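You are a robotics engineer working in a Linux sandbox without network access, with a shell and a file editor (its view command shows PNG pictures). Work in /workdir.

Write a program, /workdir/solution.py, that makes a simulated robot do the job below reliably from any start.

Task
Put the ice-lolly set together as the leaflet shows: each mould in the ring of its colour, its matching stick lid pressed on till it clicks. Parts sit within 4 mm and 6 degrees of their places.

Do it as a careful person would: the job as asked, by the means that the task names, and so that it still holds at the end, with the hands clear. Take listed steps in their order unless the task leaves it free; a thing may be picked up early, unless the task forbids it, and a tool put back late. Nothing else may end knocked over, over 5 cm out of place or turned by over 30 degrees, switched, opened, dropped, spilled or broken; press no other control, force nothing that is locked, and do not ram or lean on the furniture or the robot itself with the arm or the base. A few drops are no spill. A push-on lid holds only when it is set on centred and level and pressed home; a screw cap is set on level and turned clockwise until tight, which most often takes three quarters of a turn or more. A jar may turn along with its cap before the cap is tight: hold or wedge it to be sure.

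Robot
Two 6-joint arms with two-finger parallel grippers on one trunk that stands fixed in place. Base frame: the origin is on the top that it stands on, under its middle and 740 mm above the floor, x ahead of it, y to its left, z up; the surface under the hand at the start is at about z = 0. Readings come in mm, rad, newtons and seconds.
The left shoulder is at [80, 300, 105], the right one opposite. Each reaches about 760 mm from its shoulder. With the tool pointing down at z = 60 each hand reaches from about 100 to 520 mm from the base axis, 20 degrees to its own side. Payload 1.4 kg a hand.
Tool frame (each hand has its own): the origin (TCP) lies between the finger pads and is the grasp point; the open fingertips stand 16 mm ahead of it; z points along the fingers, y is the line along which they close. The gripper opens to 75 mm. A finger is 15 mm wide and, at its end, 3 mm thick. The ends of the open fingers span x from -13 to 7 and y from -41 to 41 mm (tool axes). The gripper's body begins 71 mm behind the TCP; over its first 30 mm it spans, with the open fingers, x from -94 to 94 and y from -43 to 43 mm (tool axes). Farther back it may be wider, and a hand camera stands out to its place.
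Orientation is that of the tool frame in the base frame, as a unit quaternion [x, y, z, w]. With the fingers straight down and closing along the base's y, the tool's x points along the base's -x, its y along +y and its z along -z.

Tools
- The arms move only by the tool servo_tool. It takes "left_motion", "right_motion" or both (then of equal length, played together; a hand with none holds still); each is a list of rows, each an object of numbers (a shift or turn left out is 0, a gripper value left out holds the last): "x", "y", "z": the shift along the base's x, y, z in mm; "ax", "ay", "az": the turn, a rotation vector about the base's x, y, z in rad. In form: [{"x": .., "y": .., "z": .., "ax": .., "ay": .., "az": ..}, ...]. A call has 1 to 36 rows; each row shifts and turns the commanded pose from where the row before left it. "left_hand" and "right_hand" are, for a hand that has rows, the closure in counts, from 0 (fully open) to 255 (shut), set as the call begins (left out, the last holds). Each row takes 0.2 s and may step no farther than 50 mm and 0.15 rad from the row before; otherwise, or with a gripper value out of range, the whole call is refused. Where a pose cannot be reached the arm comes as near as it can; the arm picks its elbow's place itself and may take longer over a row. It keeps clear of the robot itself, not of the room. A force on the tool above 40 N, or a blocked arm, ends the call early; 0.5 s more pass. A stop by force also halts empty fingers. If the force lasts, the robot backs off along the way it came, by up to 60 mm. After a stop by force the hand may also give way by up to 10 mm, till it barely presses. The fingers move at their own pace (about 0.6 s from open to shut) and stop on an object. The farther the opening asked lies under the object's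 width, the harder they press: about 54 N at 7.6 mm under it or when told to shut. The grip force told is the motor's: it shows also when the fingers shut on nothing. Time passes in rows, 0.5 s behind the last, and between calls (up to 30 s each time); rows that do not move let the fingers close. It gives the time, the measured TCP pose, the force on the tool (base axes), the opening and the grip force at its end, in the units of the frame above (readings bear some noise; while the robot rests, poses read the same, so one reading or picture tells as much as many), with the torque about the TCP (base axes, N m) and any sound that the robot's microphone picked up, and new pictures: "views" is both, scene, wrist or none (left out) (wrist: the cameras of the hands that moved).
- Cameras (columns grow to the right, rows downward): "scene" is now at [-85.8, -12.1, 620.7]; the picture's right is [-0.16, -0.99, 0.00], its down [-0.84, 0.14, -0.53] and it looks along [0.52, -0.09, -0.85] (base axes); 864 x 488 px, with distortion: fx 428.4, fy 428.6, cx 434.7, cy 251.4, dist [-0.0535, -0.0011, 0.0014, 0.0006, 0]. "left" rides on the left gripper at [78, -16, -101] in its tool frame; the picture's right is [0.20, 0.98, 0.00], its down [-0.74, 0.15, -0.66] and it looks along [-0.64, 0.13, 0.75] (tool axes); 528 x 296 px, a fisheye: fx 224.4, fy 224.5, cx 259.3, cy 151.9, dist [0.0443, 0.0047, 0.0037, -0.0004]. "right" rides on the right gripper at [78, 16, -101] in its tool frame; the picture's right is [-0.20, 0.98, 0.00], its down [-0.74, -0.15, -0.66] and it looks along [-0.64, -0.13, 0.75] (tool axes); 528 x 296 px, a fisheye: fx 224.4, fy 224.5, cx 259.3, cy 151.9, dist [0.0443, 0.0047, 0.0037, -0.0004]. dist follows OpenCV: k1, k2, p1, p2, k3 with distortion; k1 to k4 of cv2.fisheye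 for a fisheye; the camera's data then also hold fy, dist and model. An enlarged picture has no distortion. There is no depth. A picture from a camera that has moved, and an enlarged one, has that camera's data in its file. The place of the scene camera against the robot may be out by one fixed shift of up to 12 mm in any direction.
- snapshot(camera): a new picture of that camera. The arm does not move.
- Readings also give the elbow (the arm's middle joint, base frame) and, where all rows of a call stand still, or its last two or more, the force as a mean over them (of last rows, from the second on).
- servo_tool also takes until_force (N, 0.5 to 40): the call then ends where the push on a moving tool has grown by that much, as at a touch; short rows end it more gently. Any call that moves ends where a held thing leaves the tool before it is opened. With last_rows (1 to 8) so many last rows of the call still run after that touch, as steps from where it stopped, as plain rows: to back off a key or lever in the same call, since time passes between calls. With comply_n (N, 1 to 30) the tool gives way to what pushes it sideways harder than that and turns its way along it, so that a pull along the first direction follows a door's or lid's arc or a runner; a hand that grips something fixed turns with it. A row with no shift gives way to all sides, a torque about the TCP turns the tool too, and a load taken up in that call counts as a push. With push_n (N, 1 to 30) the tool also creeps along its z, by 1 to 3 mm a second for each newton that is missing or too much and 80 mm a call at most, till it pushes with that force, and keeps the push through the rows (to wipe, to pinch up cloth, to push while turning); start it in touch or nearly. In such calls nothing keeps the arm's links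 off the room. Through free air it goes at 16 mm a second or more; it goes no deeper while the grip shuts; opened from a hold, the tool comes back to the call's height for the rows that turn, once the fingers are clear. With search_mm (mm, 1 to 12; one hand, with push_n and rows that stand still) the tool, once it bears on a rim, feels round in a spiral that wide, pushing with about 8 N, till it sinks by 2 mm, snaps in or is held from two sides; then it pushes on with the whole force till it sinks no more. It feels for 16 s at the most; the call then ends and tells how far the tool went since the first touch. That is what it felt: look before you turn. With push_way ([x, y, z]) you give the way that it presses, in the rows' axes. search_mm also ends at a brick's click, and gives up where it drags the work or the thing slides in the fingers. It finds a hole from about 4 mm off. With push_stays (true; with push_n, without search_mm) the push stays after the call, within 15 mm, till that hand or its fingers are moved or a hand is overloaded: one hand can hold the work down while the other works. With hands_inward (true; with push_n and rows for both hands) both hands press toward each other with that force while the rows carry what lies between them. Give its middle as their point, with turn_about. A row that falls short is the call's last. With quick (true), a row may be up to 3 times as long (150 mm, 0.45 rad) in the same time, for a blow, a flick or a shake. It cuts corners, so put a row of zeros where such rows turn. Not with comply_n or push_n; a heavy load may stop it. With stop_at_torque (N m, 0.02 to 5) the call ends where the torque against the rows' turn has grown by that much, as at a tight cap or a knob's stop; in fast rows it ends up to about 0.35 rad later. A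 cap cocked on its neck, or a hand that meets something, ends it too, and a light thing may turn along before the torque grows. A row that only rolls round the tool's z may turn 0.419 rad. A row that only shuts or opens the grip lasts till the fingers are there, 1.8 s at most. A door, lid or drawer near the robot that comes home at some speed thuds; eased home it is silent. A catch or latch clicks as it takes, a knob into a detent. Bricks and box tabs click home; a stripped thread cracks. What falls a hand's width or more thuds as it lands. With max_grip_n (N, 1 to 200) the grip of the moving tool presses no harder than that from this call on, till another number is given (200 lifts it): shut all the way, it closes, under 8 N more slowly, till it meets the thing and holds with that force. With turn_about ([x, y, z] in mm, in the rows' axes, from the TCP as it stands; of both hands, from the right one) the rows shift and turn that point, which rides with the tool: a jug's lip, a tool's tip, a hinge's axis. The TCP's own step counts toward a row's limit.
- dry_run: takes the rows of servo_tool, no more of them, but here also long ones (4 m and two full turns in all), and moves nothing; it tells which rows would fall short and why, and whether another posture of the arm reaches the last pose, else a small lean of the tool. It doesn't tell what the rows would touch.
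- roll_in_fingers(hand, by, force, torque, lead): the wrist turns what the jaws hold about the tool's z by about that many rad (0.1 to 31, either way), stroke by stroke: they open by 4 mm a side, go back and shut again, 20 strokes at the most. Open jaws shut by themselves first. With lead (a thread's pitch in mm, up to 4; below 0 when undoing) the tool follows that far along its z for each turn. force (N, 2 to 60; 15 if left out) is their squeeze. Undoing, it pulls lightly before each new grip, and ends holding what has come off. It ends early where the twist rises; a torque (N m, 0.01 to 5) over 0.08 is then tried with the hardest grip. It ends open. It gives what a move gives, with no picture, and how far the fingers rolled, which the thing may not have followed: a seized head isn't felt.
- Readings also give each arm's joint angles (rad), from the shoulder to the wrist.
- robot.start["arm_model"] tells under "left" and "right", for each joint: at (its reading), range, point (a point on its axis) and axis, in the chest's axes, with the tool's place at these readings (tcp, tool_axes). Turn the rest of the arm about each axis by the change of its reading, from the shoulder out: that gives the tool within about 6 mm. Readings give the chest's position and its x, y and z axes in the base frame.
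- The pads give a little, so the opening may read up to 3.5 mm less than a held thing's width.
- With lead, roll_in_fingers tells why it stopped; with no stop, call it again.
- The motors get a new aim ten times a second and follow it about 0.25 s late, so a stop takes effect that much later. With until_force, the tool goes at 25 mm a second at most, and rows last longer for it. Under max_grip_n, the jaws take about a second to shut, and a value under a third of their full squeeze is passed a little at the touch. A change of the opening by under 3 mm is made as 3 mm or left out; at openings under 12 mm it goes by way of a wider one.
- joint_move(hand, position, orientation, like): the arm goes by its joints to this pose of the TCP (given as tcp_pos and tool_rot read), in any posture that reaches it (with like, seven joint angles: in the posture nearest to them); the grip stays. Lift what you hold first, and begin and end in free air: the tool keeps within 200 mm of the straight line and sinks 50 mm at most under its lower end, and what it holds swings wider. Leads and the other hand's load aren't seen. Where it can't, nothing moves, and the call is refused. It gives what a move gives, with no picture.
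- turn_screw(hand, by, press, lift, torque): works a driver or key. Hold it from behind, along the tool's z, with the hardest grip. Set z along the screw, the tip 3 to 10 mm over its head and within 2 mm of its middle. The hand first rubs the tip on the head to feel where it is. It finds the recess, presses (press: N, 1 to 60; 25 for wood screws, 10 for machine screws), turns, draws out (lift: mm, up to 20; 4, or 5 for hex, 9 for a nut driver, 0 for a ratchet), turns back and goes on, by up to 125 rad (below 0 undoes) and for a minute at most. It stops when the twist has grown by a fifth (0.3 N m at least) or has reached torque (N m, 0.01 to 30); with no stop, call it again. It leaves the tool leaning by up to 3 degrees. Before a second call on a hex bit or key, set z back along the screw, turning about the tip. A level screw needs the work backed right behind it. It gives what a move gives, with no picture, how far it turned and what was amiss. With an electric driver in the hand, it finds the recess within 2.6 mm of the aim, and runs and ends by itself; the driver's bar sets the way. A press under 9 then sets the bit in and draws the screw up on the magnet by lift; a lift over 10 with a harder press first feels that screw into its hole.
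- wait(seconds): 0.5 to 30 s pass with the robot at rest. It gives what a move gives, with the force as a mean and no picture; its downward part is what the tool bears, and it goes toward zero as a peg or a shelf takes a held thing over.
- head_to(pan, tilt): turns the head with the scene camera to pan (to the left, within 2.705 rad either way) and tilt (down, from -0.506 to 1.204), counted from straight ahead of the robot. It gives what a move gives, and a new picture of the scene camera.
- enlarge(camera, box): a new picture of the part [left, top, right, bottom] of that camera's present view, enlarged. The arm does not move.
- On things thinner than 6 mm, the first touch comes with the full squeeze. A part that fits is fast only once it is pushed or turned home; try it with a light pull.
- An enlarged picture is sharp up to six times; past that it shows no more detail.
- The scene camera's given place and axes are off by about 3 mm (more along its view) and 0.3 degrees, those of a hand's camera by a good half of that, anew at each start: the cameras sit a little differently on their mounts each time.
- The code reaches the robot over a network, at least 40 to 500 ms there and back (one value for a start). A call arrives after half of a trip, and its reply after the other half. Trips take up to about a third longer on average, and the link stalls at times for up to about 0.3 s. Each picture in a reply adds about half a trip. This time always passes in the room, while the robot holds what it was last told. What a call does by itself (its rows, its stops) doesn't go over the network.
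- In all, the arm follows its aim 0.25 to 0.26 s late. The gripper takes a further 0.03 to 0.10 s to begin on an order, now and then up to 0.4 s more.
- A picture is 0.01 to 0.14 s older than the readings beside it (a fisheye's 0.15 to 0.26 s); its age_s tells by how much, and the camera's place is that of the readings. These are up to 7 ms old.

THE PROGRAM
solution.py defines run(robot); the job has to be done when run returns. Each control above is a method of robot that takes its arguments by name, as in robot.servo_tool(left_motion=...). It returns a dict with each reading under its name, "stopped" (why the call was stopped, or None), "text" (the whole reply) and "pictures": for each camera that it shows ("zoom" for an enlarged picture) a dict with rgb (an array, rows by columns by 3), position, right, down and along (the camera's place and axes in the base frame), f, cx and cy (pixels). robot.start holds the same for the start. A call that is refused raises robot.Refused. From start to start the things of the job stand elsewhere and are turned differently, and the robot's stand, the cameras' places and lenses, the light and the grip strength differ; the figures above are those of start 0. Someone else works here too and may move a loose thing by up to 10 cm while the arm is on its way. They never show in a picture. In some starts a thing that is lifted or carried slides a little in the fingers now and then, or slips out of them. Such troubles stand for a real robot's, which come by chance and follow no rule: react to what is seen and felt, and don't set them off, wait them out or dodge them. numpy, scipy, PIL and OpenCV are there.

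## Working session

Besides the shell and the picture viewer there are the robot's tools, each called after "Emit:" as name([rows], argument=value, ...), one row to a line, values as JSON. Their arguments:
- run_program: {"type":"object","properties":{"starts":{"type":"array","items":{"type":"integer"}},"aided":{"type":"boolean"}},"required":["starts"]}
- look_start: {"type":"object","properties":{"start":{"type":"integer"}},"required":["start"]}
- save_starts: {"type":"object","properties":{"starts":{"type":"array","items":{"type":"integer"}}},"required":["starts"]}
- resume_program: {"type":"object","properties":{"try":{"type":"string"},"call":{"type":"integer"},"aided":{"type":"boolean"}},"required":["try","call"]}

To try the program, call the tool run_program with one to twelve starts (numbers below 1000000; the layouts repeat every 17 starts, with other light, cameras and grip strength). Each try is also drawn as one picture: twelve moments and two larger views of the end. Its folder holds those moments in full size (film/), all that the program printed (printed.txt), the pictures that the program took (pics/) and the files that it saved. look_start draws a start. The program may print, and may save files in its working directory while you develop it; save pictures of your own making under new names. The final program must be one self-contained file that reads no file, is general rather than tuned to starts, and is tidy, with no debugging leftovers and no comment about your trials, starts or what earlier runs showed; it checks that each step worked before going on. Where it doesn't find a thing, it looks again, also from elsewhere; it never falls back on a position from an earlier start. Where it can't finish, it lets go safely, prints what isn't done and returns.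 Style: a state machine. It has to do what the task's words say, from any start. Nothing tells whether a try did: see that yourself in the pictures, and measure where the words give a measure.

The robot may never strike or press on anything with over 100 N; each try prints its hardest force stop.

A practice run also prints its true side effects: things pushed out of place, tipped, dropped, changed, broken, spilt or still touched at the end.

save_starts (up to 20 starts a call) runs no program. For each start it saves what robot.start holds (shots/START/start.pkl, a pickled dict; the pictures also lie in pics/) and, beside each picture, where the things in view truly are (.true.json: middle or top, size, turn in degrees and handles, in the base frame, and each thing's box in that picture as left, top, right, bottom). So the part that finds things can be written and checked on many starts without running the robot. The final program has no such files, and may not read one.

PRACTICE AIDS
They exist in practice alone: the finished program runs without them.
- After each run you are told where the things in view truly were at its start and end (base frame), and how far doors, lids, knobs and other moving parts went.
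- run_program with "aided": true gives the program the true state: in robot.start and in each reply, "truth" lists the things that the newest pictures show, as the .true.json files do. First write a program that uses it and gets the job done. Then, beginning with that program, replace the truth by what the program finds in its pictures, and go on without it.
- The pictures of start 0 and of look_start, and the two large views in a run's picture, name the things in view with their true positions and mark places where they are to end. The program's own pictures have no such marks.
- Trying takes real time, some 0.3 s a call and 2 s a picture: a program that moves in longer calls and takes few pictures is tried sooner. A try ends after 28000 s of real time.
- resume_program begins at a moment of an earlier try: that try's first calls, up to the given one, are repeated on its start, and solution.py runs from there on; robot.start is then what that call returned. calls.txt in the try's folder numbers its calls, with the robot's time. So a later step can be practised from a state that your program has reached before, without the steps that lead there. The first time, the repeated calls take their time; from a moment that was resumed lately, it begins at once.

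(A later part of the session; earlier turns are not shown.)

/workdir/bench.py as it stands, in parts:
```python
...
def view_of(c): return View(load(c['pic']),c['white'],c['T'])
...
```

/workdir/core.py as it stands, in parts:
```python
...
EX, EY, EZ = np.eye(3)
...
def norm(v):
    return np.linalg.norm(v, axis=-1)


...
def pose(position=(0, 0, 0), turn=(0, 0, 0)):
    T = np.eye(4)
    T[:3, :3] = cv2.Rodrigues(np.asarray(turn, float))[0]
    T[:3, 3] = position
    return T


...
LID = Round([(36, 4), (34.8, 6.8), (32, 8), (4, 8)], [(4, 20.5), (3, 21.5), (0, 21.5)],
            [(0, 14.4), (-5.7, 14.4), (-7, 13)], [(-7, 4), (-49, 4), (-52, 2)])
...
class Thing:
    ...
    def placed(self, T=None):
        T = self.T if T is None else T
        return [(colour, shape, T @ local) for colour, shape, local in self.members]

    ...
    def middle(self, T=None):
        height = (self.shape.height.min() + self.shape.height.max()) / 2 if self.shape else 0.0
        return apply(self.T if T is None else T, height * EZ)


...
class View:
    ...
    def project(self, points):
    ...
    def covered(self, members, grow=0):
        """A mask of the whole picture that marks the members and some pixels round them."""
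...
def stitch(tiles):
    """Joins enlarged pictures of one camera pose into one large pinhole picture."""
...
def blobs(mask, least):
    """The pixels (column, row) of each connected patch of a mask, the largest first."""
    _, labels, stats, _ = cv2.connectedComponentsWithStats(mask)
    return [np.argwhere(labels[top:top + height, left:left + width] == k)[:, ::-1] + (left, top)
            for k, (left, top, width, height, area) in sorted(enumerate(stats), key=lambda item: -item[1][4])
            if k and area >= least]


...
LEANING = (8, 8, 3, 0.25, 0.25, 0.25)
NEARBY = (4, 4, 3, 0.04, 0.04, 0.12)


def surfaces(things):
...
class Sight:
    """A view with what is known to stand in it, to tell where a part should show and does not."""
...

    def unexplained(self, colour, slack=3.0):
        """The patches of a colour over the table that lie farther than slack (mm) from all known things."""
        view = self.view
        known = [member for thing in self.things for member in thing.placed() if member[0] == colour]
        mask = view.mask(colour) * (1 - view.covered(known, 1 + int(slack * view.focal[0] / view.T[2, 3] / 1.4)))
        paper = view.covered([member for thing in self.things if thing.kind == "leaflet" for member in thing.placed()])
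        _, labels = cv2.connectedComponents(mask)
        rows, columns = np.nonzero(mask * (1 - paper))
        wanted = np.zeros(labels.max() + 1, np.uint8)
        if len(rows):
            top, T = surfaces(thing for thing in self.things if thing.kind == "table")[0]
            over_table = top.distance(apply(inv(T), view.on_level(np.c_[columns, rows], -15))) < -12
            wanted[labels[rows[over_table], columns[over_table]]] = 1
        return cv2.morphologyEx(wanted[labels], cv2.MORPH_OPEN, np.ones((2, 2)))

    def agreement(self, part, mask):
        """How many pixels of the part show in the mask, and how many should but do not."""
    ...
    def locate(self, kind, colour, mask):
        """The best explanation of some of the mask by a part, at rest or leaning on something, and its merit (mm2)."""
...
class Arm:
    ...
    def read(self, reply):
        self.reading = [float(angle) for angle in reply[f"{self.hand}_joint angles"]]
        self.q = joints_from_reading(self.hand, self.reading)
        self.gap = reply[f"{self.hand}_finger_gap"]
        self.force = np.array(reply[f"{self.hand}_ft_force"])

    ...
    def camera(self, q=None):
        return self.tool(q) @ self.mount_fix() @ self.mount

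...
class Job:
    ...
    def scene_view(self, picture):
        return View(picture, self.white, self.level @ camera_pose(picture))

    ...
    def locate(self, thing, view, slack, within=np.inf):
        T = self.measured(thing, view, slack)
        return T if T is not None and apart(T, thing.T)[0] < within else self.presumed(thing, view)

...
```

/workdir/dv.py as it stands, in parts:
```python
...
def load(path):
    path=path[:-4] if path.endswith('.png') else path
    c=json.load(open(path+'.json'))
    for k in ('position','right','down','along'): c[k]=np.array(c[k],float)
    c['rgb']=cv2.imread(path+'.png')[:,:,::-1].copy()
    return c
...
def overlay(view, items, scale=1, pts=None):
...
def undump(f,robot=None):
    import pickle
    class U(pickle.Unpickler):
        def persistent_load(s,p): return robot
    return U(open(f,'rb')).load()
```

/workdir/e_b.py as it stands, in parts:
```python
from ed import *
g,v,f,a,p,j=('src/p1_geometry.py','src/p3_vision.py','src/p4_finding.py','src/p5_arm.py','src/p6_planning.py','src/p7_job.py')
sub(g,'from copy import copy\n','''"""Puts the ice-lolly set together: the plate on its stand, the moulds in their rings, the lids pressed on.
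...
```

```bash
cd /workdir && cat dev.py | head -170; ls runs/043_start138/pics | sed -n '1,400p' | awk -F_ '$1>=276 && $1<=300' | tr '\n' ' '; ls runs/043_start138/*.pkl | head -30 | xargs -n1 basename | tr '\n' ' '
```

```text
"""Development wrapper: logs calls, states and fits to files in the run's folder."""
import sys, pickle, time, traceback, json, glob, os, copyreg
sys.path.insert(0,'/workdir')
import core
from core import *
from dv import overlay, undump
np.set_printoptions(precision=1,suppress=True,linewidth=200)
cv2.setNumThreads(1)
LOG=open('log.txt','w'); TRACK=open('track.txt','w')
def log(*a): print(*a,file=LOG,flush=True)
class Proxy:
    def __init__(s,robot,n=0): s.r=robot; s.start=robot.start; s.Refused=robot.Refused; s.n=n; s.truth={}; s.note(robot.start); s.t=0
    def note(s,rep):
        t=rep.get('truth') or []
        for o in (t['things'] if isinstance(t,dict) else t):
            old=s.truth.get(o['name']); s.truth[o['name']]=o
            if old and 'shirt' not in o['name'] and norm(np.subtract(o['centre'],old['centre']))>6 and not (JOB and JOB.part and tname(JOB.part)==o['name'] and JOB.hold is not None): log('  MOVED',o['name'],old['centre'],'->',o['centre'],'t',o.get('tilt'),'call',s.n)
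    def __getattr__(s,name):
        f=getattr(s.r,name)
        def call(**k):
            s.n+=1; rep=f(**k); s.note(rep)
            if name=='enlarge' and k['camera'] in HANDS:
                a=JOB.arms[HANDS.index(k['camera'])]; d=rep['pictures']['zoom']['position']-(forward(a.hand,a.q)@a.mount)[:3,3]
                if norm(d)>0.6: log('   #drift',d)
            if name=='joint_move':
                h=k['hand']; T=forward(h,joints_from_reading(h,rep[h+'_joint angles'])); G=JOB.arms[HANDS.index(h)].aim
                log(f"   ANCHOR #{s.n} t{rep['time']} {h} off",T[:3,3]-G[:3,3],f"{np.degrees(apart(T,G)[1]):.1f}d",rep['stopped'],rep['text'][:100].replace('\n',' | '))
            if name=='servo_tool':
                s.t=rep['time']
                extra=[l for l in rep['text'].split('\n') if l and not l.startswith(('left_','right_','time','chest','head','truth')) and 'allow a turn' not in l and 'so far' not in l and l!=rep['stopped']]
                h='left' if 'left_motion' in k else 'right'; a=JOB.arms[HANDS.index(h)]
                q=joints_from_reading(h,rep[h+'_joint angles']); T=forward(h,q); qc=inverse(h,a.aim)[0]
                opts={x:v for x,v in k.items() if not x.endswith('motion')}
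                who=sys._getframe(3).f_code.co_name; G=stepped(a.aim,-a.lead)
                print(json.dumps([h,who,JOB.hold is not None,a.q.tolist(),qc.tolist(),q.tolist(),rep[h+'_ft_force'],rep[h+'_torque']]),file=TRACK,flush=True)
                log(f"   #{s.n} t{rep['time']} {h[0]} {who} {len(k[h+'_motion'])} {opts or ''} off",T[:3,3]-G[:3,3],f"{np.degrees(apart(T,G)[1]):.1f}d F",rep[h+'_ft_force'],'gap',rep[h+'_finger_gap'],*(['T',rep[h+'_torque'],[(o['centre'],o['tilt']) for n,o in s.truth.items() if n.startswith(JOB.part.colour)]] if who=='push' else []),*(['**',rep['stopped'],extra] if extra or rep['stopped'] else []))
            return rep
        return call
JOB=None; FITS=[0]
def tname(t): return {'plate':'white rack plate','stand':'steel lolly stand'}.get(t.kind) or f"{t.colour} {'lolly mould' if t.kind=='mould' else 'stick lid'}"
def brief(t): return f"{t.name} {t.middle()} t{np.degrees(np.arccos(np.clip(t.T[2,2],-1,1))):.0f}{'' if t.sure else ' unsure'}"
_assess=Job.assess; CASES=open('cases.pkl','wb')
_fit=core.fit_thing
def fit_thing_kept(*a,**k):
    f=_fit(*a,**k); fit_thing_kept.last=(a[0],f); return f
core.fit_thing=fit_thing_kept
def assess(self,thing,view,slack,reach=12.0,least=0.18):
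    T,merit=_assess(self,thing,view,slack,reach,least); shown,f=fit_thing_kept.last
    k=1
    while sys._getframe(k).f_code.co_name in('measured','locate','ring_in','mouth_in'): k+=1
    who=sys._getframe(k).f_code.co_name; o=self.robot.truth.get(tname(thing))
    pickle.dump(dict(call=self.robot.n,who=who,T=view.T,white=self.white if view.size[0]>600 else self.arm.white,thing=(thing.kind,thing.T,thing.colour),slack=slack,reach=reach,clicked=set(self.clicked),
        things=[(t.kind,t.T,t.colour,t.seated) for t in self.things if t is not thing],truth=o,tool=self.arm.tool()),CASES); CASES.flush()
    if who=='likeliest':
        fr=sys._getframe(k); trials=fr.f_locals['trials']; HOLDS_.append((merit*trials[len(HOLDS_)][3],thing.T,shown,f))
        if len(HOLDS_)<len(trials): return T,merit
        j=int(np.argmax([h[0] for h in HOLDS_])); m,_,shown,f=HOLDS_[j]; before=HOLDS_[0][1]; who=sys._getframe(k+1).f_code.co_name+f'[{j}]'; HOLDS_.clear()
    else: m,before=merit,thing.T
    FITS[0]+=1; n=FITS[0]
    turn=angle_between(f.T[:3,2],before[:3,2]) if thing.shape else apart(f.T,before)[1]
    tr=f"| vs truth {(thing.middle(f.T)+(11*EZ if thing.kind=='plate' else 0))-o['centre']} t{o['tilt']}" if o else ''
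    log(f"  fit{n} {who} {thing.name} at",f.T[:3,3],f"t{np.degrees(np.arccos(min(1,f.T[2,2]))):.1f} moved",f.T[:3,3]-before[:3,3],f"{np.degrees(turn):.1f}d n={f.count} share={f.share:.2f}{'' if m else ' REJECTED'}",tr)
    cv2.imwrite(f'fit{n:03d}.jpg',overlay(view,[(s,T) for c,s,T in shown.placed(f.T) if c in HUES]),[1,80])
    return T,merit
Job.assess=assess; HOLDS_=[]
_mouth=Job.mouth_in
def mouth_in(self,view,mould):
    T=_mouth(self,view,mould); o=self.robot.truth.get(tname(mould))
    log(f'  mouth height {view.T[2,3]-97:.0f} at',T[:3,3],*(['vs truth',mould.middle(T)-o['centre']] if o else []))
    return T
Job.mouth_in=mouth_in
_conf=Sight.confirms
def confirms(self,thing):
    r=_conf(self,thing)
    if not r:
        FITS[0]+=1; log(f'  fit{FITS[0]} NOT CONFIRMED',brief(thing),self.agreement(thing,self.view.mask(thing.colour)) if thing.shape else '')
        cv2.imwrite(f'fit{FITS[0]:03d}.jpg',overlay(self.view,[(s,T) for c,s,T in thing.placed()]),[1,80])
    return r
Sight.confirms=confirms
_fp=Sight.find_parts
def find_parts(self,colour,kinds):
    r=_fp(self,colour,kinds)
    if JOB.robot.n>15:
        for p in r: log('  found',brief(p))
    return r
Sight.find_parts=find_parts
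_learn=Arm.learn
def learn(self,view,things,doubt):
    n=len(self.marks); m=_learn(self,view,things,doubt); FITS[0]+=1
    e=self.error
    log(f"  fit{FITS[0]} learn {self.hand} doubt {doubt:.0f} miss {m or -1:.1f} marks +{len(self.marks)-n} q",self.q,'err',np.degrees(e[:6]),e[6:9])
    cv2.imwrite(f'fit{FITS[0]:03d}.jpg',overlay(view,[(s,T) for t in things for c,s,T in t.placed() if c in COLOURS and apply(inv(view.T),T[:3,3])[2]>60],2),[1,70])
    return m
Arm.learn=learn
RISK=[0]; _adopt=Job.adopt
def adopt(self,part,plan):
    m=_adopt(self,part,plan)
    if m: RISK[0]=m.risk
    return m
Job.adopt=adopt
def slim(cls,drop):
    def make(o): return (object.__new__,(cls,),{k:v for k,v in vars(o).items() if k not in drop})
    return make
class Pk(pickle.Pickler):
    dispatch_table={**copyreg.dispatch_table,View:slim(View,('image','hsv','masks','edges')),Planner:slim(Planner,('grips',))}
    def persistent_id(s,o): return 'robot' if isinstance(o,Proxy) else None
def dump(job,f): Pk(open(f,'wb')).dump(job)
def wrap_state(name):
    f=getattr(Job,name)
    def g(self):
        t=time.process_time(); log(f"> {name} {self.part.name if self.part and name not in ('choose','check','survey') else ''} call {self.robot.n}")
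        if name in SAVE_AT: dump(self,f'state_{self.robot.n}_{name}.pkl')
        try: r=f(self)
        except Exception as e: log('!!',name,repr(e)); dump(self,f'trouble_{self.robot.n}.pkl'); raise
        if name=='choose' and r and r.__name__=='reach':
            take,put=self.take,self.put; G=inv(take.part_T)@take.tool
            log(f"  PLAN {brief(self.part)} {take.arm.hand} w{take.width:.0f} lean {np.degrees(np.arctan2(np.hypot(G[0,2],G[1,2]),-G[2,2]))*np.sign(-G[2,0]):.0f} r{RISK[0]:.1f} to",
                *(['SEAT'] if self.to_seat else [put.part_T[:3,3],f"t{np.degrees(np.arccos(min(1,put.part_T[2,2]))):.0f}"] if put else ['ROLL' if take.stroke else 'PINCH']),'ways at',G[:3,3],'z',take.tool[:3,2].round(2).tolist(),*[np.round(w).astype(int).tolist() for w in (take.empty,take.loaded)+((put.loaded,put.empty) if put else ())],f'cpu {time.process_time()-t:.1f}')
            COUNT['carries']+=1
        if name=='verify': log('  VERIFIED' if self.part.seated else '  rests',brief(self.part))
        if STOP and STOP(self,name): return None
        return r
    g.__name__=name; setattr(Job,name,g)
SAVE_AT=('choose','seat_lid','press','recover','seat_plate'); STOP=None; COUNT={'carries':0}
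STATES=[n for n in 'audit begin check survey calibrate inspect search choose reach grasp carry lay_down seat_plate seat_mould seat_lid press release verify recover unload let_go finish give_up roll approach'.split() if hasattr(Job,n)]
for n in STATES: wrap_state(n)
def run(robot,resume=None,state=None):
    global JOB
    t=time.time()
    if resume:
        _,n,name=os.path.basename(resume)[:-4].split('_',2); P=Proxy(robot,int(n)); JOB=undump('/workdir/runs/'+resume,P)
        JOB.planner.grips=Planner(JOB.arms,JOB.things).grips
        if not hasattr(JOB,'audit_due'): JOB.audit_due=True
        for a in JOB.arms:
            if not hasattr(a,'low'): a.low,a.high=JOINT_LOW,JOINT_HIGH
            if not hasattr(a,'postures'): a.postures,a.doubt=[a.q]*12,7.
        for thing in JOB.things: thing.shape=SHAPES.get(thing.kind); thing.members=Thing(thing.kind,thing.T,thing.colour).members
    else: P=Proxy(robot); JOB=Job(P); name='begin'
    import builtins
    core.print=lambda *a: log('PRINT',*a)
    try: JOB.run(getattr(JOB,state or name))
    except Exception: log(traceback.format_exc()); print(traceback.format_exc()[-500:])
    json.dump(P.truth,open('end.json','w'))
    print(f'calls {P.n} undone {len(JOB.undone())} carries {COUNT["carries"]} troubles {JOB.troubles} real {time.time()-t:.0f}s cpu {time.process_time():.0f}s')
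278_zoom.json 278_zoom.png 279_scene.json 279_scene.png 281_right.json 281_right.png 282_zoom.json 282_zoom.png 286_right.json 286_right.png 287_zoom.json 287_zoom.png 291_zoom.json 291_zoom.png 294_zoom.json 294_zoom.png 299_zoom.json 299_zoom.png cases.pkl state_104_choose.pkl state_131_choose.pkl state_150_choose.pkl state_171_choose.pkl state_195_choose.pkl state_220_choose.pkl state_245_choose.pkl state_248_choose.pkl state_259_seat_lid.pkl state_268_press.pkl state_276_choose.pkl state_292_choose.pkl state_295_choose.pkl state_299_choose.pkl state_311_choose.pkl state_314_choose.pkl state_315_choose.pkl state_335_choose.pkl state_338_choose.pkl state_341_choose.pkl state_353_choose.pkl state_356_choose.pkl state_357_choose.pkl state_378_choose.pkl state_381_choose.pkl state_403_choose.pkl state_40_choose.pkl state_417_seat_lid.pkl state_423_press.pkl 
```

```bash
cd /workdir && ls runs/043_start138/pics | tr '\n' ' ' | cut -c1-100; echo; ls runs/043_start138/pics | wc -l; sed -n 280,296p runs/043_start138/calls.txt | cut -c1-140; cat dv.py | head -80; cat t_127.py | head -40
```

```text
000_left.json 000_left.png 000_right.json 000_right.png 000_scene.json 000_scene.png 006_scene.json 

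676
280 604.5 s snapshot
281 604.9 s enlarge
282 612.4 s servo_tool
283 612.6 s snapshot
284 613.0 s enlarge
285 613.2 s enlarge
286 613.5 s enlarge
287 613.7 s enlarge
288 614.0 s enlarge
289 614.2 s enlarge
290 614.5 s enlarge
291 614.7 s enlarge
292 615.0 s enlarge
293 625.5 s servo_tool
294 625.6 s snapshot
295 626.1 s enlarge
296 632.6 s servo_tool
import json, cv2, numpy as np
def load(path):
    path=path[:-4] if path.endswith('.png') else path
    c=json.load(open(path+'.json'))
    for k in ('position','right','down','along'): c[k]=np.array(c[k],float)
    c['rgb']=cv2.imread(path+'.png')[:,:,::-1].copy()
    return c
def proj(c,P):
    d=np.asarray(P,float)-c['position']
    x,y,z=d@c['right'],d@c['down'],d@c['along']
    m=c.get('model')
    if m=='fisheye':
        r=np.hypot(x,y)+1e-9; t=np.arctan2(r,z); k=c['dist']
        s=t*(1+k[0]*t**2+k[1]*t**4+k[2]*t**6+k[3]*t**8)/r; x,y=x*s,y*s
    else:
        x,y=x/z,y/z
        if m:
            k=c['dist']; r=x*x+y*y; s=1+k[0]*r+k[1]*r*r+k[4]*r**3
            x,y=x*s+2*k[2]*x*y+k[3]*(r+2*x*x),y*s+k[2]*(r+2*y*y)+2*k[3]*x*y
    return np.stack([c['cx']+c['f']*x,c['cy']+c.get('fy',c['f'])*y],-1)
def rect(c,o,ex,ey,w,h,s):
    X,Y=np.meshgrid((np.arange(int(w*s))+.5)/s-w/2,(np.arange(int(h*s))+.5)/s-h/2)
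    uv=proj(c,np.array(o)+X[...,None]*np.array(ex)-Y[...,None]*np.array(ey)).astype(np.float32)
    return cv2.remap(c['rgb'],uv[...,0],uv[...,1],cv2.INTER_CUBIC)
def grid(im,w,h,s,step=10):
    im=im.copy()
    for x in range(-(int(w/2)//step)*step,int(w/2)+1,step):
        u=int((x+w/2)*s); cv2.line(im,(u,0),(u,8),(255,255,0),1); cv2.putText(im,str(x),(u-10,20),0,0.35,(255,255,0),1)
        for y in range(-(int(h/2)//step)*step,int(h/2)+1,step):
            v=int((h/2-y)*s); cv2.circle(im,(u,v),1,(0,255,255),-1)
    for y in range(-(int(h/2)//step)*step,int(h/2)+1,step):
        v=int((h/2-y)*s); cv2.putText(im,str(y),(2,v+4),0,0.35,(255,255,0),1)
    return im
def save(f,rgb): cv2.imwrite(f,np.ascontiguousarray(rgb[:,:,::-1]))
def overlay(view, items, scale=1, pts=None):
    im=np.clip(view.image*200,0,255).astype(np.uint8)
    im=cv2.resize(im,None,fx=scale,fy=scale,interpolation=cv2.INTER_CUBIC)
    for shape,T in items:
        m=np.zeros(im.shape[:2],np.uint8)
        for rim in shape.corners(T,64):
            uv=(np.clip(view.project(rim),-3e3,3e3)+.5)*scale-.5
            cv2.fillConvexPoly(m,cv2.convexHull(np.round(uv*8).astype(np.int32)),1,shift=3)
        cv2.drawContours(im,cv2.findContours(m,cv2.RETR_EXTERNAL,cv2.CHAIN_APPROX_NONE)[0],-1,(0,255,255),1)
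    return np.ascontiguousarray(im[:,:,::-1])
def truth(s):
    T={}
    for cam in ('left','right','scene'):
        for o in json.load(open(f'/workdir/shots/{s}/pics/000_{cam}.true.json'))['things']: T[o['name']]=o
    return T
def undump(f,robot=None):
    import pickle
    class U(pickle.Unpickler):
        def persistent_load(s,p): return robot
    return U(open(f,'rb')).load()
from bench import *
run='runs/042_start127'
C=[c for c in cases(run) if c['thing'][2]=='green' and c['thing'][0]=='mould' and c['who']=='likeliest' and 268<c['call']<280]
c=C[0]; v=view_of(c); print(c['call'],c['truth'])
ims=[overlay(v,[(MOULD,c['thing'][1])])]
S=Sight(v,others(c))
for tilts in ((0,73,86.3,180),(0,73,86.3,97,180)):
    core.RESTING['mould']=[resting_pose('mould', tilt, yaw) for tilt in tilts for yaw in (np.arange(20) * np.pi / 10 if tilt % 180 else [0.0])]
    for p in S.find_parts('green',['mould']):
        print(tilts,p.middle(),np.degrees(np.arccos(p.T[2,2])),p.sure); ims.append(overlay(v,[(MOULD,p.T)]))
cv2.imwrite('v/pl.png',np.hstack(ims))
```

View /workdir/runs/043_start138/fit091.jpg

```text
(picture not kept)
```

```bash
cd /workdir && cat bench.py | head -40; cat t_begin2.py | head -40; ls runs/043_start138/pics | awk -F_ '{print $0}' | grep json | sed -n 108,150p | tr '\n' ' '; sed -n 1,221p src/p2_shapes.py | grep -n "class \|def " 
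```

```text
import sys,glob,pickle,os; sys.path.insert(0,'/workdir')
import core
from core import *
from dv import *
np.set_printoptions(precision=1,suppress=True,linewidth=200)
def cases(run):
    calls=[l.split() for l in open(run+'/calls.txt')]; n=[int(c[0]) for c in calls if c[3] in('head_to','enlarge','snapshot')]
    pics=[p for p in sorted(glob.glob(run+'/pics/*.png'),key=lambda p:int(os.path.basename(p).split('_')[0])) if '/000_' not in p]
    if len(n)!=len(pics): print(run,'mismatch',len(n),len(pics))
    P=dict(zip(n,pics)); f=open(run+'/cases.pkl','rb'); out=[]
    while True:
        try: c=pickle.load(f)
        except EOFError: return out
        c['pic']=P.get(c['call']); c['run']=run; out.append(c)
def view_of(c): return View(load(c['pic']),c['white'],c['T'])
def others(c):
    out=[]
    for k,T,col,s in c['things']: t=Thing(k,T,col); t.seated=s; out.append(t)
    return out
def pairs(runs):
    out=[]
    for run in sorted(sum((glob.glob(f'runs/{r}_start*') for r in runs),[])):
        if not os.path.exists(run+'/cases.pkl'): continue
        C=cases(run)
        for i,c in enumerate(C):
            if c['who']=='seat_lid' and c['truth'] and C[i-4]['truth']: out.append((C[i-4],c))
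    return out
"""First survey of saved runs, with core and core_prev."""
from t_stand import *
import core_prev, time
def stock(mod,J,view):
    v=mod.View.__new__(mod.View); v.__dict__.update(view.__dict__); v.masks,v.edges={},{}
    K=mod.Job.__new__(mod.Job); K.things=[mod.Thing('robot',mod.HERE),mod.find_table(v)]; K.part=K.hold=None; K.clicked=set(); K.had_plate=False
    K.take_stock(v); return K
def one(run):
    J,view=first_mosaic(run); out=[]
    try: o=truth_of(run)
    except Exception: return ''
    A,B=stock(core_prev,J,view),stock(core,J,view)
    def se(K):
        s=K.known('stand')
        return (99,0,0) if not s else (round(float(norm(s.T[:2,3]-o['centre'][:2])),1),round((np.degrees(yaw_of(s.T))-o['yaw']+180)%360-180,1),fit_stand(view,s.T).count)
    line=f'{run[5:]} stand {se(A)[:2]} -> {se(B)}'.replace('np.float64','')
    for n in PARTS[1:]:
        a,b=A.known(*n),B.known(*n)
        if bool(a)!=bool(b) or a and (not alike(a.T,b.T,2.5,0.06) or a.sure!=b.sure):
            line+=f' | {n}'+''.join(f' {t.middle().round()} t{np.degrees(np.arccos(min(1,t.T[2,2]))):.0f} {t.sure}' if t else ' None' for t in (a,b))
    return line
if __name__=='__main__':
    runs=sorted(sum((glob.glob(f'runs/{r}_start*') for r in sys.argv[1:]),[]))
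    for l in Pool(2).imap(one,runs): print(l)
330_zoom.json 333_left.json 334_zoom.json 337_scene.json 338_zoom.json 339_zoom.json 340_zoom.json 341_zoom.json 342_zoom.json 343_zoom.json 344_zoom.json 345_zoom.json 346_zoom.json 347_scene.json 349_left.json 350_zoom.json 357_right.json 358_zoom.json 364_zoom.json 365_zoom.json 366_zoom.json 367_zoom.json 368_zoom.json 369_zoom.json 370_zoom.json 371_zoom.json 372_zoom.json 375_right.json 376_zoom.json 378_right.json 379_zoom.json 381_scene.json 382_zoom.json 383_zoom.json 384_zoom.json 385_zoom.json 386_zoom.json 387_zoom.json 388_zoom.json 389_zoom.json 390_zoom.json 391_scene.json 393_left.json 12:class Round:
15:    def __init__(self, *pieces):
23:    def corners(self, T, count=32):
28:    def lowest(self, T):
34:    def skin(self, spacing):
44:    def distance(self, points):
53:    def ray_gap(self, T, outline):
64:        def gaps(turns):
86:class Box:
91:    def __init__(self, low, high, holes=()):
95:    def corners(self, T, count=None):
98:    def skin(self, spacing):
103:    def distance(self, points):
110:    def ray_gap(self, T, outline):
121:    def ray_hit(self, T, origin, rays):
151:def board_with_rack(near, far, top, holes):
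175:class Thing:
176:    def __init__(self, kind, T, colour=None):
185:    def placed(self, T=None):
189:    def skin(self, spacing=9.0):
192:    def middle(self, T=None):
197:class Obstacles:
200:    def __init__(self, members):
207:    def clearance(self, centres, radii, enough):
```

```bash
cd /workdir && sed -n 60,221p src/p2_shapes.py
```

```text
        u = np.sum((o - origin) * e1, 1)
        across = o - origin - u[:, None] * e1 - np.sum((o - origin) * d, 1)[:, None] * d
        v, e2 = norm(across), unit(across)

        def gaps(turns):
            c, s = np.cos(turns), np.sin(turns)
            reach = ((sine[:, None] * c)[..., None] * self.height
                     + np.hypot(cosine[:, None] * c, s)[..., None] * self.radius)
            return (u[:, None] * c + v[:, None] * s)[..., None] - reach

        coarse = np.minimum.reduceat(gaps(COARSE_TURNS[None]), self.first, axis=2)
        piece = coarse.max(1).argmin(1)
        turns = COARSE_TURNS[coarse[rows, :, piece].argmax(1)][:, None] + FINE_TURNS
        fine = np.where((self.piece_of == piece[:, None])[:, None], gaps(turns), np.inf)
        best = fine.min(2).argmax(1)
        circle = fine[rows, best].argmin(1)
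        turn = turns[rows, best][:, None]
        normal = np.cos(turn) * e1 + np.sin(turn) * e2
        on_rim = (origin + self.height[circle, None] * axis
                  + self.radius[circle, None] * unit(normal - (normal @ axis)[:, None] * axis))
        side = np.cross(axis, normal)
        slant = np.sum(d * side, 1)
        depth = (np.sum((origin - o) * side, 1) * slant + 0.02 * np.sum((on_rim - o) * d, 1)) / (slant ** 2 + 0.02)
        return fine[rows, best, circle], normal, o + depth[:, None] * d


class Box:
    """A box between two corners, with holes (x, y, radius) along z."""

    solid = True

    def __init__(self, low, high, holes=()):
        self.low, self.high, self.holes = np.array(low, float), np.array(high, float), holes
        self.middle, self.half = (self.low + self.high) / 2, (self.high - self.low) / 2

    def corners(self, T, count=None):
        return [apply(T, list(product(*zip(self.low, self.high))))]

    def skin(self, spacing):
        points = np.array(list(product(*(np.linspace(a, b, 2 + int((b - a) / spacing))
                                         for a, b in zip(self.low, self.high)))))
        return points[self.distance(points) < 0.1]

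    def distance(self, points):
        beyond = np.abs(points - self.middle) - self.half
        out = norm(np.maximum(beyond, 0)) + np.minimum(beyond.max(-1), 0)
        for x, y, radius in self.holes:
            out = np.maximum(out, radius - np.hypot(points[..., 0] - x, points[..., 1] - y))
        return out

    def ray_gap(self, T, outline):
        o, d = apply(inv(T), outline.origin) - self.middle, outline.ray @ T[:3, :3]
        rows = np.arange(len(d))
        normals = unit(np.cross(d[:, None], np.eye(3)))
        normals *= np.sign(np.sum(normals * o[:, None], -1, keepdims=True))
        gaps = np.sum(normals * o[:, None], -1) - np.abs(normals) @ self.half
        edge = gaps.argmax(1)
        normal, flat = normals[rows, edge], d * (1 - np.eye(3)[edge])
        depth = np.sum((np.sign(normal) * self.half - o) * flat, 1) / (np.sum(flat * flat, 1) + 1e-9)
        return gaps[rows, edge], normal @ T[:3, :3].T, outline.origin + depth[:, None] * outline.ray

    def ray_hit(self, T, origin, rays):
        """How far each ray runs until it meets the box."""
        o, d = apply(inv(T), origin), rays @ T[:3, :3] + 1e-9
        a, b = (self.low - o) / d, (self.high - o) / d
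        enter, leave = np.minimum(a, b).max(-1), np.maximum(a, b).min(-1)
        return np.where((enter < leave) & (enter > 0), enter, np.inf)


# ---------------------------------------------------------------------------
# The things on the table, each a list of members (colour, shape, pose).
# A mould's origin is the middle of its mouth and a lid's the middle of its
# disc's underside, so the two agree on a closed mould. The plate's origin is
# the middle of its upper face; its large hole and the stand's thick pin are at +x.
# ---------------------------------------------------------------------------

HERE = np.eye(4)
MOULD = Round([(0, 21), (-14, 21)], [(-14, 18), (-57, 18), (-85, 11.5)])
LID = Round([(36, 4), (34.8, 6.8), (32, 8), (4, 8)], [(4, 20.5), (3, 21.5), (0, 21.5)],
            [(0, 14.4), (-5.7, 14.4), (-7, 13)], [(-7, 4), (-49, 4), (-52, 2)])
SHAPES = {"mould": MOULD, "lid": LID, "closed mould": Round(*LID.pieces[:2], *MOULD.pieces)}
KINDS = ("mould", "lid")
RINGS = {"yellow": (64, 46), "orange": (0, 46), "red": (-64, 46),
         "purple": (64, -46), "blue": (0, -46), "green": (-64, -46)}
COLOURS = tuple(RINGS)
PIN_X, PIN_TOP, PLATE_TOP, MOULD_TOP = 104.0, 68.0, 56.0, 97.0
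PIN_RADII = (4.0, 7.0)
LID_HOLES = [(x, y, 15) for x in (47, 122) for y in (-80, 0, 80)]
BOARD_TOP, LID_RACK_TOP = 8.0, 64.0


def board_with_rack(near, far, top, holes):
    boxes = [Box((-155, -140, 0), (155, 140, 8)), Box((near, -120, top - 6), (far, 120, top), holes),
             Box((near, -120, 8), (far, -114, top)), Box((near, 114, 8), (far, 120, top))]
    return [("teal", box, HERE) for box in boxes]


MODELS = {
    "plate": [(None, Box((-118, -76, -6), (118, 76, 0), [xy + (19,) for xy in RINGS.values()]), HERE),
              (None, Box((-26, -4, 0), (26, 4, 28)), HERE)]
    + [(colour, Round([(0, 27)]), pose(xy + (0,))) for colour, xy in RINGS.items()],
    "stand": [("steel", Box((-120, -78, 4), (120, 78, 12)), HERE)]
    + [(None, Round([(50, 11), (12, 11)], [(PIN_TOP, r), (50, r)]), pose((x, 0, 0)))
       for x, r in zip((-PIN_X, PIN_X), PIN_RADII)],
    "mould rack": board_with_rack(-80, 75, 44, [(x, y, 19) for x in (-45, 40) for y in (-80, 0, 80)]),
    "lid rack": board_with_rack(17.5, 152, LID_RACK_TOP, LID_HOLES),
    "leaflet": [(None, Box((0, -211, 0), (6, 211, 299)), spin(1, rad(28)))],
    "basket": [(None, Box((-155, -76, 0), (155, 76, 92)), HERE), (None, Box((-140, -60, 0), (140, 76, 138)), HERE)],
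    "table": [(None, Box((-850, 0, -50), (0, 1220, 0)), HERE), (None, Box((0, -50, 0), (50, 1220, 900)), HERE),
              (None, Box((-1400, -50, 0), (0, 0, 900)), HERE)],
    "robot": [(None, Round([(40, 56), (0, 56)], [(560, 34), (40, 34)]), pose((7, 0, 0)))]
    + [(None, Box((-36, -101, 0), (36, 101, 4)), pose(base)) for base in ARM_BASE.values()],
}


class Thing:
    def __init__(self, kind, T, colour=None):
        self.kind, self.colour, self.T = kind, colour, T
        self.name = f"{colour} {kind}" if colour else kind
        self.shape = SHAPES.get(kind)
        self.members = [(colour, self.shape, HERE)] if self.shape else MODELS[kind]
        self.sure = True        # its pose has been measured
        self.seated = False     # it is in its place in the set
        self.cleared = False    # it can still be taken once the set is built

    def placed(self, T=None):
        T = self.T if T is None else T
        return [(colour, shape, T @ local) for colour, shape, local in self.members]

    def skin(self, spacing=9.0):
        return np.vstack([apply(local, shape.skin(spacing)) for _, shape, local in self.members if shape.solid])

    def middle(self, T=None):
        height = (self.shape.height.min() + self.shape.height.max()) / 2 if self.shape else 0.0
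        return apply(self.T if T is None else T, height * EZ)


class Obstacles:
    """Solid members that spheres have to keep clear of."""

    def __init__(self, members):
        self.solids = []
        for _, shape, T in members:
            if shape.solid:
                corners = np.vstack(shape.corners(T, 12))
                self.solids.append((shape, inv(T), corners.min(0) - 1, corners.max(0) + 1))

    def clearance(self, centres, radii, enough):
        """The least gap of each set of spheres (the last but one axis), counted up to enough."""
        points = centres.reshape(-1, 3)
        radii = np.broadcast_to(radii, centres.shape[:-1]).ravel()
        gap = np.full(len(points), float(enough))
        if len(points):
            low, high = (points.T - radii - enough).copy(), (points.T + radii + enough).copy()
            least, most = low.min(1), high.max(1)
            for shape, to_local, a, b in self.solids:
                if np.all(least < b) and np.all(most > a):
                    near = np.flatnonzero((low[2] < b[2]) & (low[1] < b[1]) & (high[1] > a[1])
                                          & (low[0] < b[0]) & (high[0] > a[0]))
                    if len(near):
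                        gap[near] = np.minimum(gap[near], shape.distance(apply(to_local, points[near])) - radii[near])
        return gap.reshape(centres.shape[:-1]).min(-1)
```

```bash
cd /workdir && grep -n "def look" -A14 src/p5_arm.py | head -60; grep -n "def view" -A8 src/p5_arm.py; grep -n "def covered" -B14 -A12 src/p3_vision.py; sed -n 1,20p t_stand.py
```

```text
232:    def look(self):
233-        return self.view_of(self.robot.snapshot(camera=self.hand)["pictures"][self.hand])
234-
235:    def look_closely(self, points):
236-        """An enlarged view of the part of the picture that holds the points."""
237-        lens = View(self.lens, self.white, self.camera())
238-        pixels = lens.project(points)
239-        half = np.clip(np.ptp(pixels, axis=0).max() / 2 + 8, 44, 130)
240-        middle = np.clip((pixels.min(0) + pixels.max(0)) / 2, half, lens.size - half)
241-        box = [int(n) for n in np.r_[middle - half, middle + half]]
242-        return self.view_of(self.robot.enlarge(camera=self.hand, box=box)["pictures"]["zoom"])
243-
244-    def learn(self, view, things, doubt):
245-        """Calibrates on the coloured things in a view, and tells how far (mm) they were from where expected."""
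246-        members = [member for thing in things if thing.sure for member in thing.placed() if member[0] in COLOURS]
247-        eye, expected = pose(view.T[:3, 3]), view.T
248-        scales = [scale for scale in (45, 35, 25, 18, 12, 8, 5, 3, 2, 1.5, 1, 1) if scale < 1.2 * doubt]
249-        fit = fit_body([(colour, shape, inv(eye) @ T) for colour, shape, T in members], eye,
228:    def view_of(self, picture):
229-        correction = self.tool() @ self.mount_fix() @ inv(forward(self.hand, self.q))
230-        return View(picture, self.white, correction @ camera_pose(picture))
231-
232-    def look(self):
233-        return self.view_of(self.robot.snapshot(camera=self.hand)["pictures"][self.hand])
234-
235-    def look_closely(self, points):
236-        """An enlarged view of the part of the picture that holds the points."""
106-            self.masks[colour] = cv2.morphologyEx(found, cv2.MORPH_CLOSE, np.ones((3, 3), np.uint8))
107-        return self.masks[colour]
108-
109-    def silhouette(self, members):
110-        """A mask of the members' silhouette, cut to its bounds, and the pixel of its first corner."""
111-        hulls = [np.clip(self.project(corners), -3e3, 6e3)
112-                 for _, shape, T in members for corners in shape.corners(T, 24)]
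113-        pixels = np.vstack(hulls)
114-        low, high = np.clip([pixels.min(0) - 1, pixels.max(0) + 2], 0, self.size).astype(int)
115-        image = np.zeros(np.maximum(high - low, 1)[::-1], np.uint8)
116-        for hull in hulls if np.all(high > low) else ():
117-            cv2.fillConvexPoly(image, cv2.convexHull(np.round((hull - low) * 8).astype(np.int32)), 1, shift=3)
118-        return image, low
119-
120:    def covered(self, members, grow=0):
121-        """A mask of the whole picture that marks the members and some pixels round them."""
122-        image = np.zeros(self.image.shape[:2], np.uint8)
123-        if members:
124-            patch, low = self.silhouette(members)
125-            rows, columns = np.nonzero(patch)
126-            image[rows + low[1], columns + low[0]] = 1
127-        return cv2.dilate(image, np.ones((2 * grow + 1,) * 2, np.uint8))
128-
129-    def outline(self, colour):
130-        """Rays along the edges of a colour."""
131-        if colour not in self.edges:
132-            self.edges[colour] = self.edge(colour)
from bench import *
import json
from multiprocessing import Pool
cv2.setNumThreads(1)
def first_mosaic(run):
    pics=[p for p in sorted(glob.glob(run+'/pics/*.png'),key=lambda p:int(os.path.basename(p).split('_')[0])) if '/000_' not in p]
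    st=sorted(glob.glob(run+'/state_*_choose.pkl'),key=lambda f:int(f.split('_')[-2]))
    J=undump(st[0]); pic=stitch([load(p) for p in pics[1:10]])
    return J,J.scene_view(pic)
def truth_of(run): return json.load(open(run+'/end.json'))['steel lolly stand']
if __name__=='__main__':
    run='runs/042_start134'; J,view=first_mosaic(run); o=truth_of(run)
    _, saturation, value = np.moveaxis(view.hsv, -1, 0)
    dark = np.clip(0.95 - value, 0, 0.45) * (saturation < 0.25) * (1 - view.mask("teal")) * (value > 0.15)
    base = MODELS["stand"][0][1]
    T, sc = search_level(view, dark, np.vstack([border(base, -9), border(base, -40)]), border(base, 12),(330, -50, 0), (150, 280, rad(90)), (14, 14, rad(7.5)))
    print(T[:3,3],np.degrees(yaw_of(T)),sc); f=fit_stand(view,T); print(f.T[:3,3],np.degrees(yaw_of(f.T)),f.count,f.share)
    TT=flat_pose(*o['centre'][:2],0,rad(o['yaw'])); f2=fit_stand(view,TT); print('from truth',f2.T[:3,3],np.degrees(yaw_of(f2.T)),f2.count,f2.share)
    ims=[]
    for P in (T,TT):
```

```bash
cd /workdir && cat > t_phantom.py <<'E'
"""Views just before each 'choose' state of a run, and what find_parts makes of them."""
from bench import *
from multiprocessing import Pool
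cv2.setNumThreads(1)
def pictures(run):
    calls=[l.split() for l in open(run+'/calls.txt')]; n=[int(c[0]) for c in calls if c[3] in('head_to','enlarge','snapshot')]
    pics=[p for p in sorted(glob.glob(run+'/pics/*.png'),key=lambda p:int(os.path.basename(p).split('_')[0])) if '/000_' not in p]
    return dict(zip(n,pics)),{int(c[0]):c[3] for c in calls}
def view_before(run,n):
    P,K=pictures(run); J=undump(f'{run}/state_{n}_choose.pkl')
    if K.get(n)=='head_to': n-=1
    if all(K.get(n-i)=='enlarge' for i in range(9)): return J,J.scene_view(stitch([load(P[n-8+i]) for i in range(9)])),'mosaic'
    if n not in P: return J,None,None
    pic=load(P[n])
    if pic['position'][2]>560 and pic['position'][0]<0: return J,J.scene_view(pic),'scene'
    arm=min(J.arms,key=lambda a:norm(a.camera()[:3,3]-pic['position']))
    return J,arm.view_of(pic),'wrist'
if __name__=='__main__':
    run='runs/043_start138'; ims=[]
    for n in (292,295,311,314,335,353):
        J,v,what=view_before(run,n)
        S=Sight(v,[t for t in J.things if t.name!='orange lid']); m=S.unexplained('orange')
        p,merit=S.locate('lid','orange',m); print(n,what,m.sum(),p and p.middle(),merit,p and S.agreement(p,m),[len(b) for b in blobs(m,30)])
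        im=overlay(v,[(LID,p.T)] if p else []); im[m>0]=(255,0,255)
        if what=='mosaic':
            c=v.project(np.array([[300,-80,50.]]))[0].astype(int); im=im[max(0,c[1]-200):c[1]+200,max(0,c[0]-200):c[0]+200]
        ims.append(cv2.resize(im,(480,480)))
    cv2.imwrite('v/pl.png',np.vstack([np.hstack(ims[:3]),np.hstack(ims[3:])]))
E
python3 t_phantom.py
```

```text
292 mosaic 953 [245.1 -84.9  29.7] 115.09140611490578 (np.float64(465.0), np.float64(12.0)) [646, 307]
295 wrist 3938 [254.5 -81.8  29.7] 121.34421581789177 (np.float64(1557.0), np.float64(240.0)) [3938]
311 mosaic 1037 [226.7 -69.3  43.4] 212.00032879041677 (np.float64(903.0), np.float64(51.0)) [972, 65]
314 wrist 4867 [249.6 -64.2  29.7] 303.0544909086749 (np.float64(4263.0), np.float64(156.0)) [4863]
335 mosaic 996 [228.2 -72.7  43.2] 103.99645673482827 (np.float64(642.0), np.float64(120.0)) [687, 303]
353 mosaic 1023 [227.8 -67.8  44.1] 201.58529566756232 (np.float64(927.0), np.float64(54.0)) [960, 63]
```

View /workdir/v/pl.png

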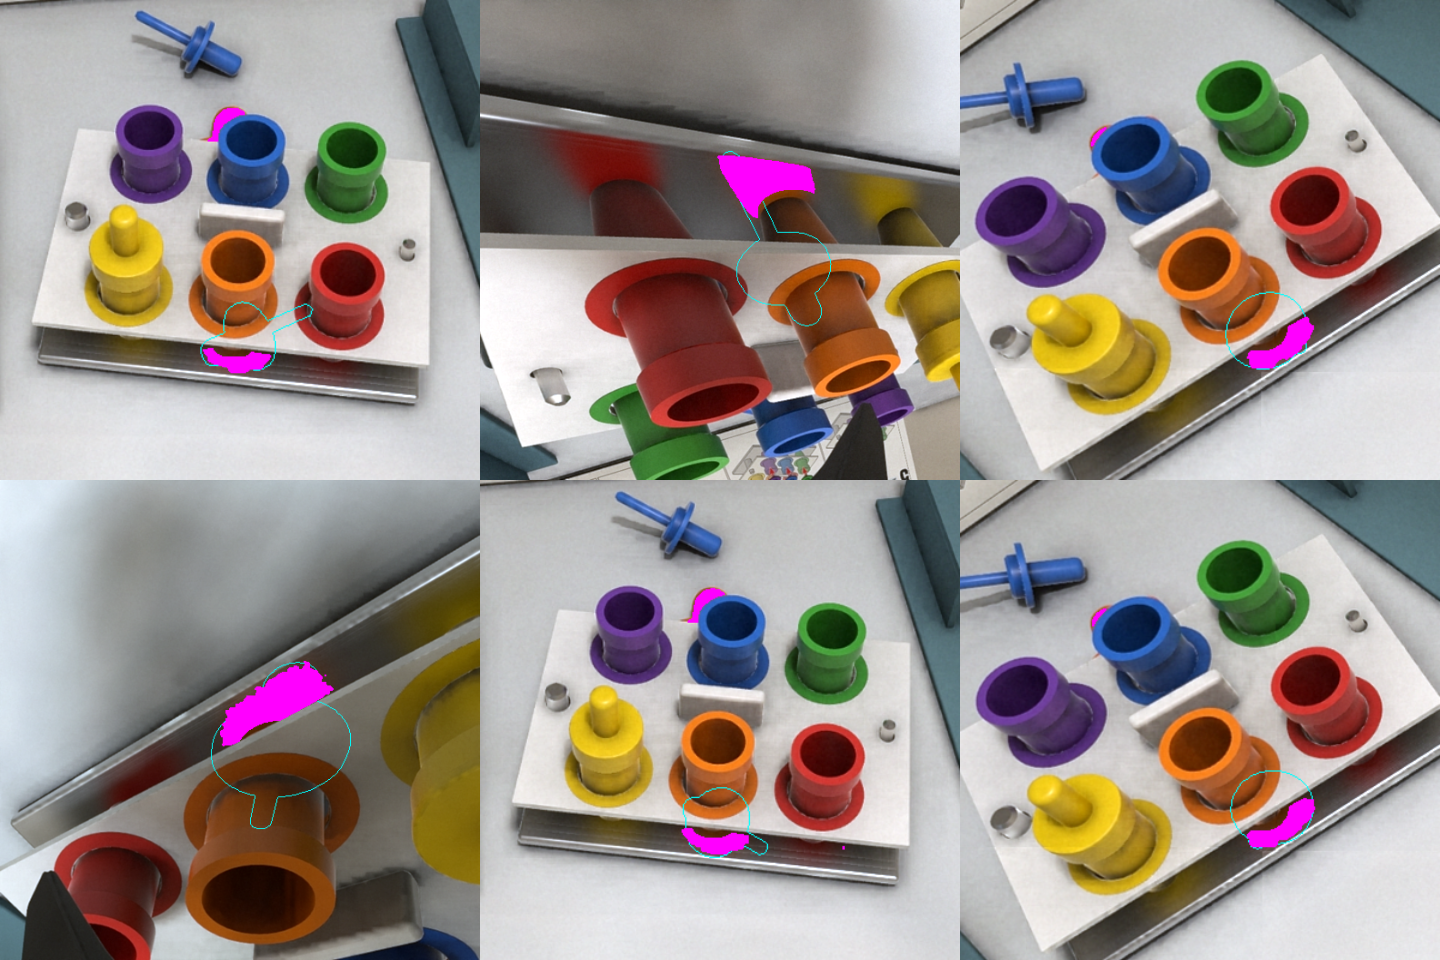

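```bash
cd /workdir && cp core.py core_prev.py && cat ed.py | head -20 && PYTHONPATH=. python3 - <<'E'
from ed import *
p='src/p4_finding.py'
s=open(p).read()
old='''    def unexplained(self, colour, slack=3.0):
        """The patches of a colour over the table that lie farther than slack (mm) from all known things."""
        view = self.view
        known = [member for thing in self.things for member in thing.placed() if member[0] == colour]
        mask = view.mask(colour) * (1 - view.covered(known, 1 + int(slack * view.focal[0] / view.T[2, 3] / 1.4)))
        paper = view.covered([member for thing in self.things if thing.kind == "leaflet" for member in thing.placed()])
        _, labels = cv2.connectedComponents(mask)
        rows, columns = np.nonzero(mask * (1 - paper))
'''
new='''    def face_of(self, kind, grow=0):
        """A mask of the main member of a thing, if that is known."""
        return self.view.covered([thing.placed()[0] for thing in self.things if thing.kind == kind], grow)

    def unexplained(self, colour):
        """The patches of a colour over the table that are neither known things nor their blurred image in the steel."""
        view = self.view
        per_mm = view.focal[0] / view.T[2, 3] / 1.4
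        known = [member for thing in self.things for member in thing.placed() if member[0] == colour]
        mirrored = view.covered([(colour, shape, STEEL_MIRROR @ T) for _, shape, T in known], int(20 * per_mm))
        mirrored *= self.face_of("stand", 1 + int(3 * per_mm)) * (1 - self.face_of("plate"))
        mask = view.mask(colour) * (1 - view.covered(known, 1 + int(3 * per_mm))) * (1 - mirrored)
        _, labels = cv2.connectedComponents(mask)
        rows, columns = np.nonzero(mask * (1 - self.face_of("leaflet")))
'''
assert old in s; s=s.replace(old,new)
s=s.replace('''NEARBY = (4, 4, 3, 0.04, 0.04, 0.12)
''','''NEARBY = (4, 4, 3, 0.04, 0.04, 0.12)
STEEL_MIRROR = pose(24 * EZ) @ np.diag([1, 1, -1, 1])
''')
open(p,'w').write(s)
E
grep -n "unexplained(" src/*.py; ./build.sh; python3 t_phantom.py; sed -n 12,33p src/p2_shapes.py; grep -n "def project" -A16 src/p3_vision.py
```

```text
def sub(p,old,new,count=1):
    s=open(p).read()
    assert old in s,(p,old[:60])
    open(p,'w').write(s.replace(old,new,count))
def between(p,a,b,new):
    s=open(p).read(); i=s.index(a); j=s.index(b,i) if b else len(s)
    open(p,'w').write(s[:i]+new+s[j:])
src/p4_finding.py:285:    def unexplained(self, colour):
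src/p4_finding.py:395:        mask, found, kinds = self.unexplained(colour), [], list(kinds)
292 mosaic 307 [405.5 -84.   24.1] 137.8467331705151 (np.float64(309.0), np.float64(9.0)) [307]
295 wrist 0 None 0.0 None []
311 mosaic 65 [ 390.9 -103.6   19.3] 32.82865869786637 (np.float64(75.0), np.float64(0.0)) [65]
314 wrist 0 None 0.0 None []
335 mosaic 309 [405.2 -84.4  24.1] 134.03833683056016 (np.float64(300.0), np.float64(12.0)) [303]
353 mosaic 63 [387.6 -91.4  19.3] 31.210951614822633 (np.float64(63.0), np.float64(0.0)) [63]
class Round:
    """A union of convex pieces about the z axis, each a list of circles (height, radius) from the top down."""

    def __init__(self, *pieces):
        self.pieces = [np.array(piece, float) for piece in pieces]
        self.height, self.radius = np.vstack(self.pieces).T
        sizes = [len(piece) for piece in pieces]
        self.first = np.cumsum([0] + sizes[:-1])
        self.piece_of = np.repeat(np.arange(len(sizes)), sizes)
        self.solid = min(sizes) > 1

    def corners(self, T, count=32):
        a = np.linspace(0, 2 * np.pi, count, endpoint=False)
        return [apply(T, np.stack([np.outer(p[:, 1], np.cos(a)), np.outer(p[:, 1], np.sin(a)),
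                                   np.outer(p[:, 0], 1 + 0 * a)], -1).reshape(-1, 3)) for p in self.pieces]

    def lowest(self, T):
        """The lowest point of the shape at a pose."""
        down = unit(T[2, 2] * T[:3, 2] - EZ) * (abs(T[2, 2]) < 0.99999)
        points = T[:3, 3] + self.height[:, None] * T[:3, 2] + self.radius[:, None] * down
        return points[points[:, 2].argmin()]

51:    def project(self, points):
52-        x, y, z = np.moveaxis(apply(np.linalg.inv(self.T), points), -1, 0)
53-        k = self.dist
54-        if self.model == "fisheye":
55-            r = np.hypot(x, y) + 1e-9
56-            t = np.minimum(np.arctan2(r, z), 1.7)
57-            scale = t * (1 + k[0] * t ** 2 + k[1] * t ** 4 + k[2] * t ** 6 + k[3] * t ** 8) / r
58-            x, y = x * scale, y * scale
59-        else:
60-            x, y = x / np.maximum(z, 1.0), y / np.maximum(z, 1.0)
61-            if self.model:
62-                r = np.minimum(x * x + y * y, 3.0)
63-                scale = 1 + k[0] * r + k[1] * r ** 2 + k[4] * r ** 3
64-                x, y = (x * scale + 2 * k[2] * x * y + k[3] * (r + 2 * x * x),
65-                        y * scale + k[2] * (r + 2 * y * y) + 2 * k[3] * x * y)
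66-        return np.stack([x, y], -1) * self.focal + self.centre
67-
```

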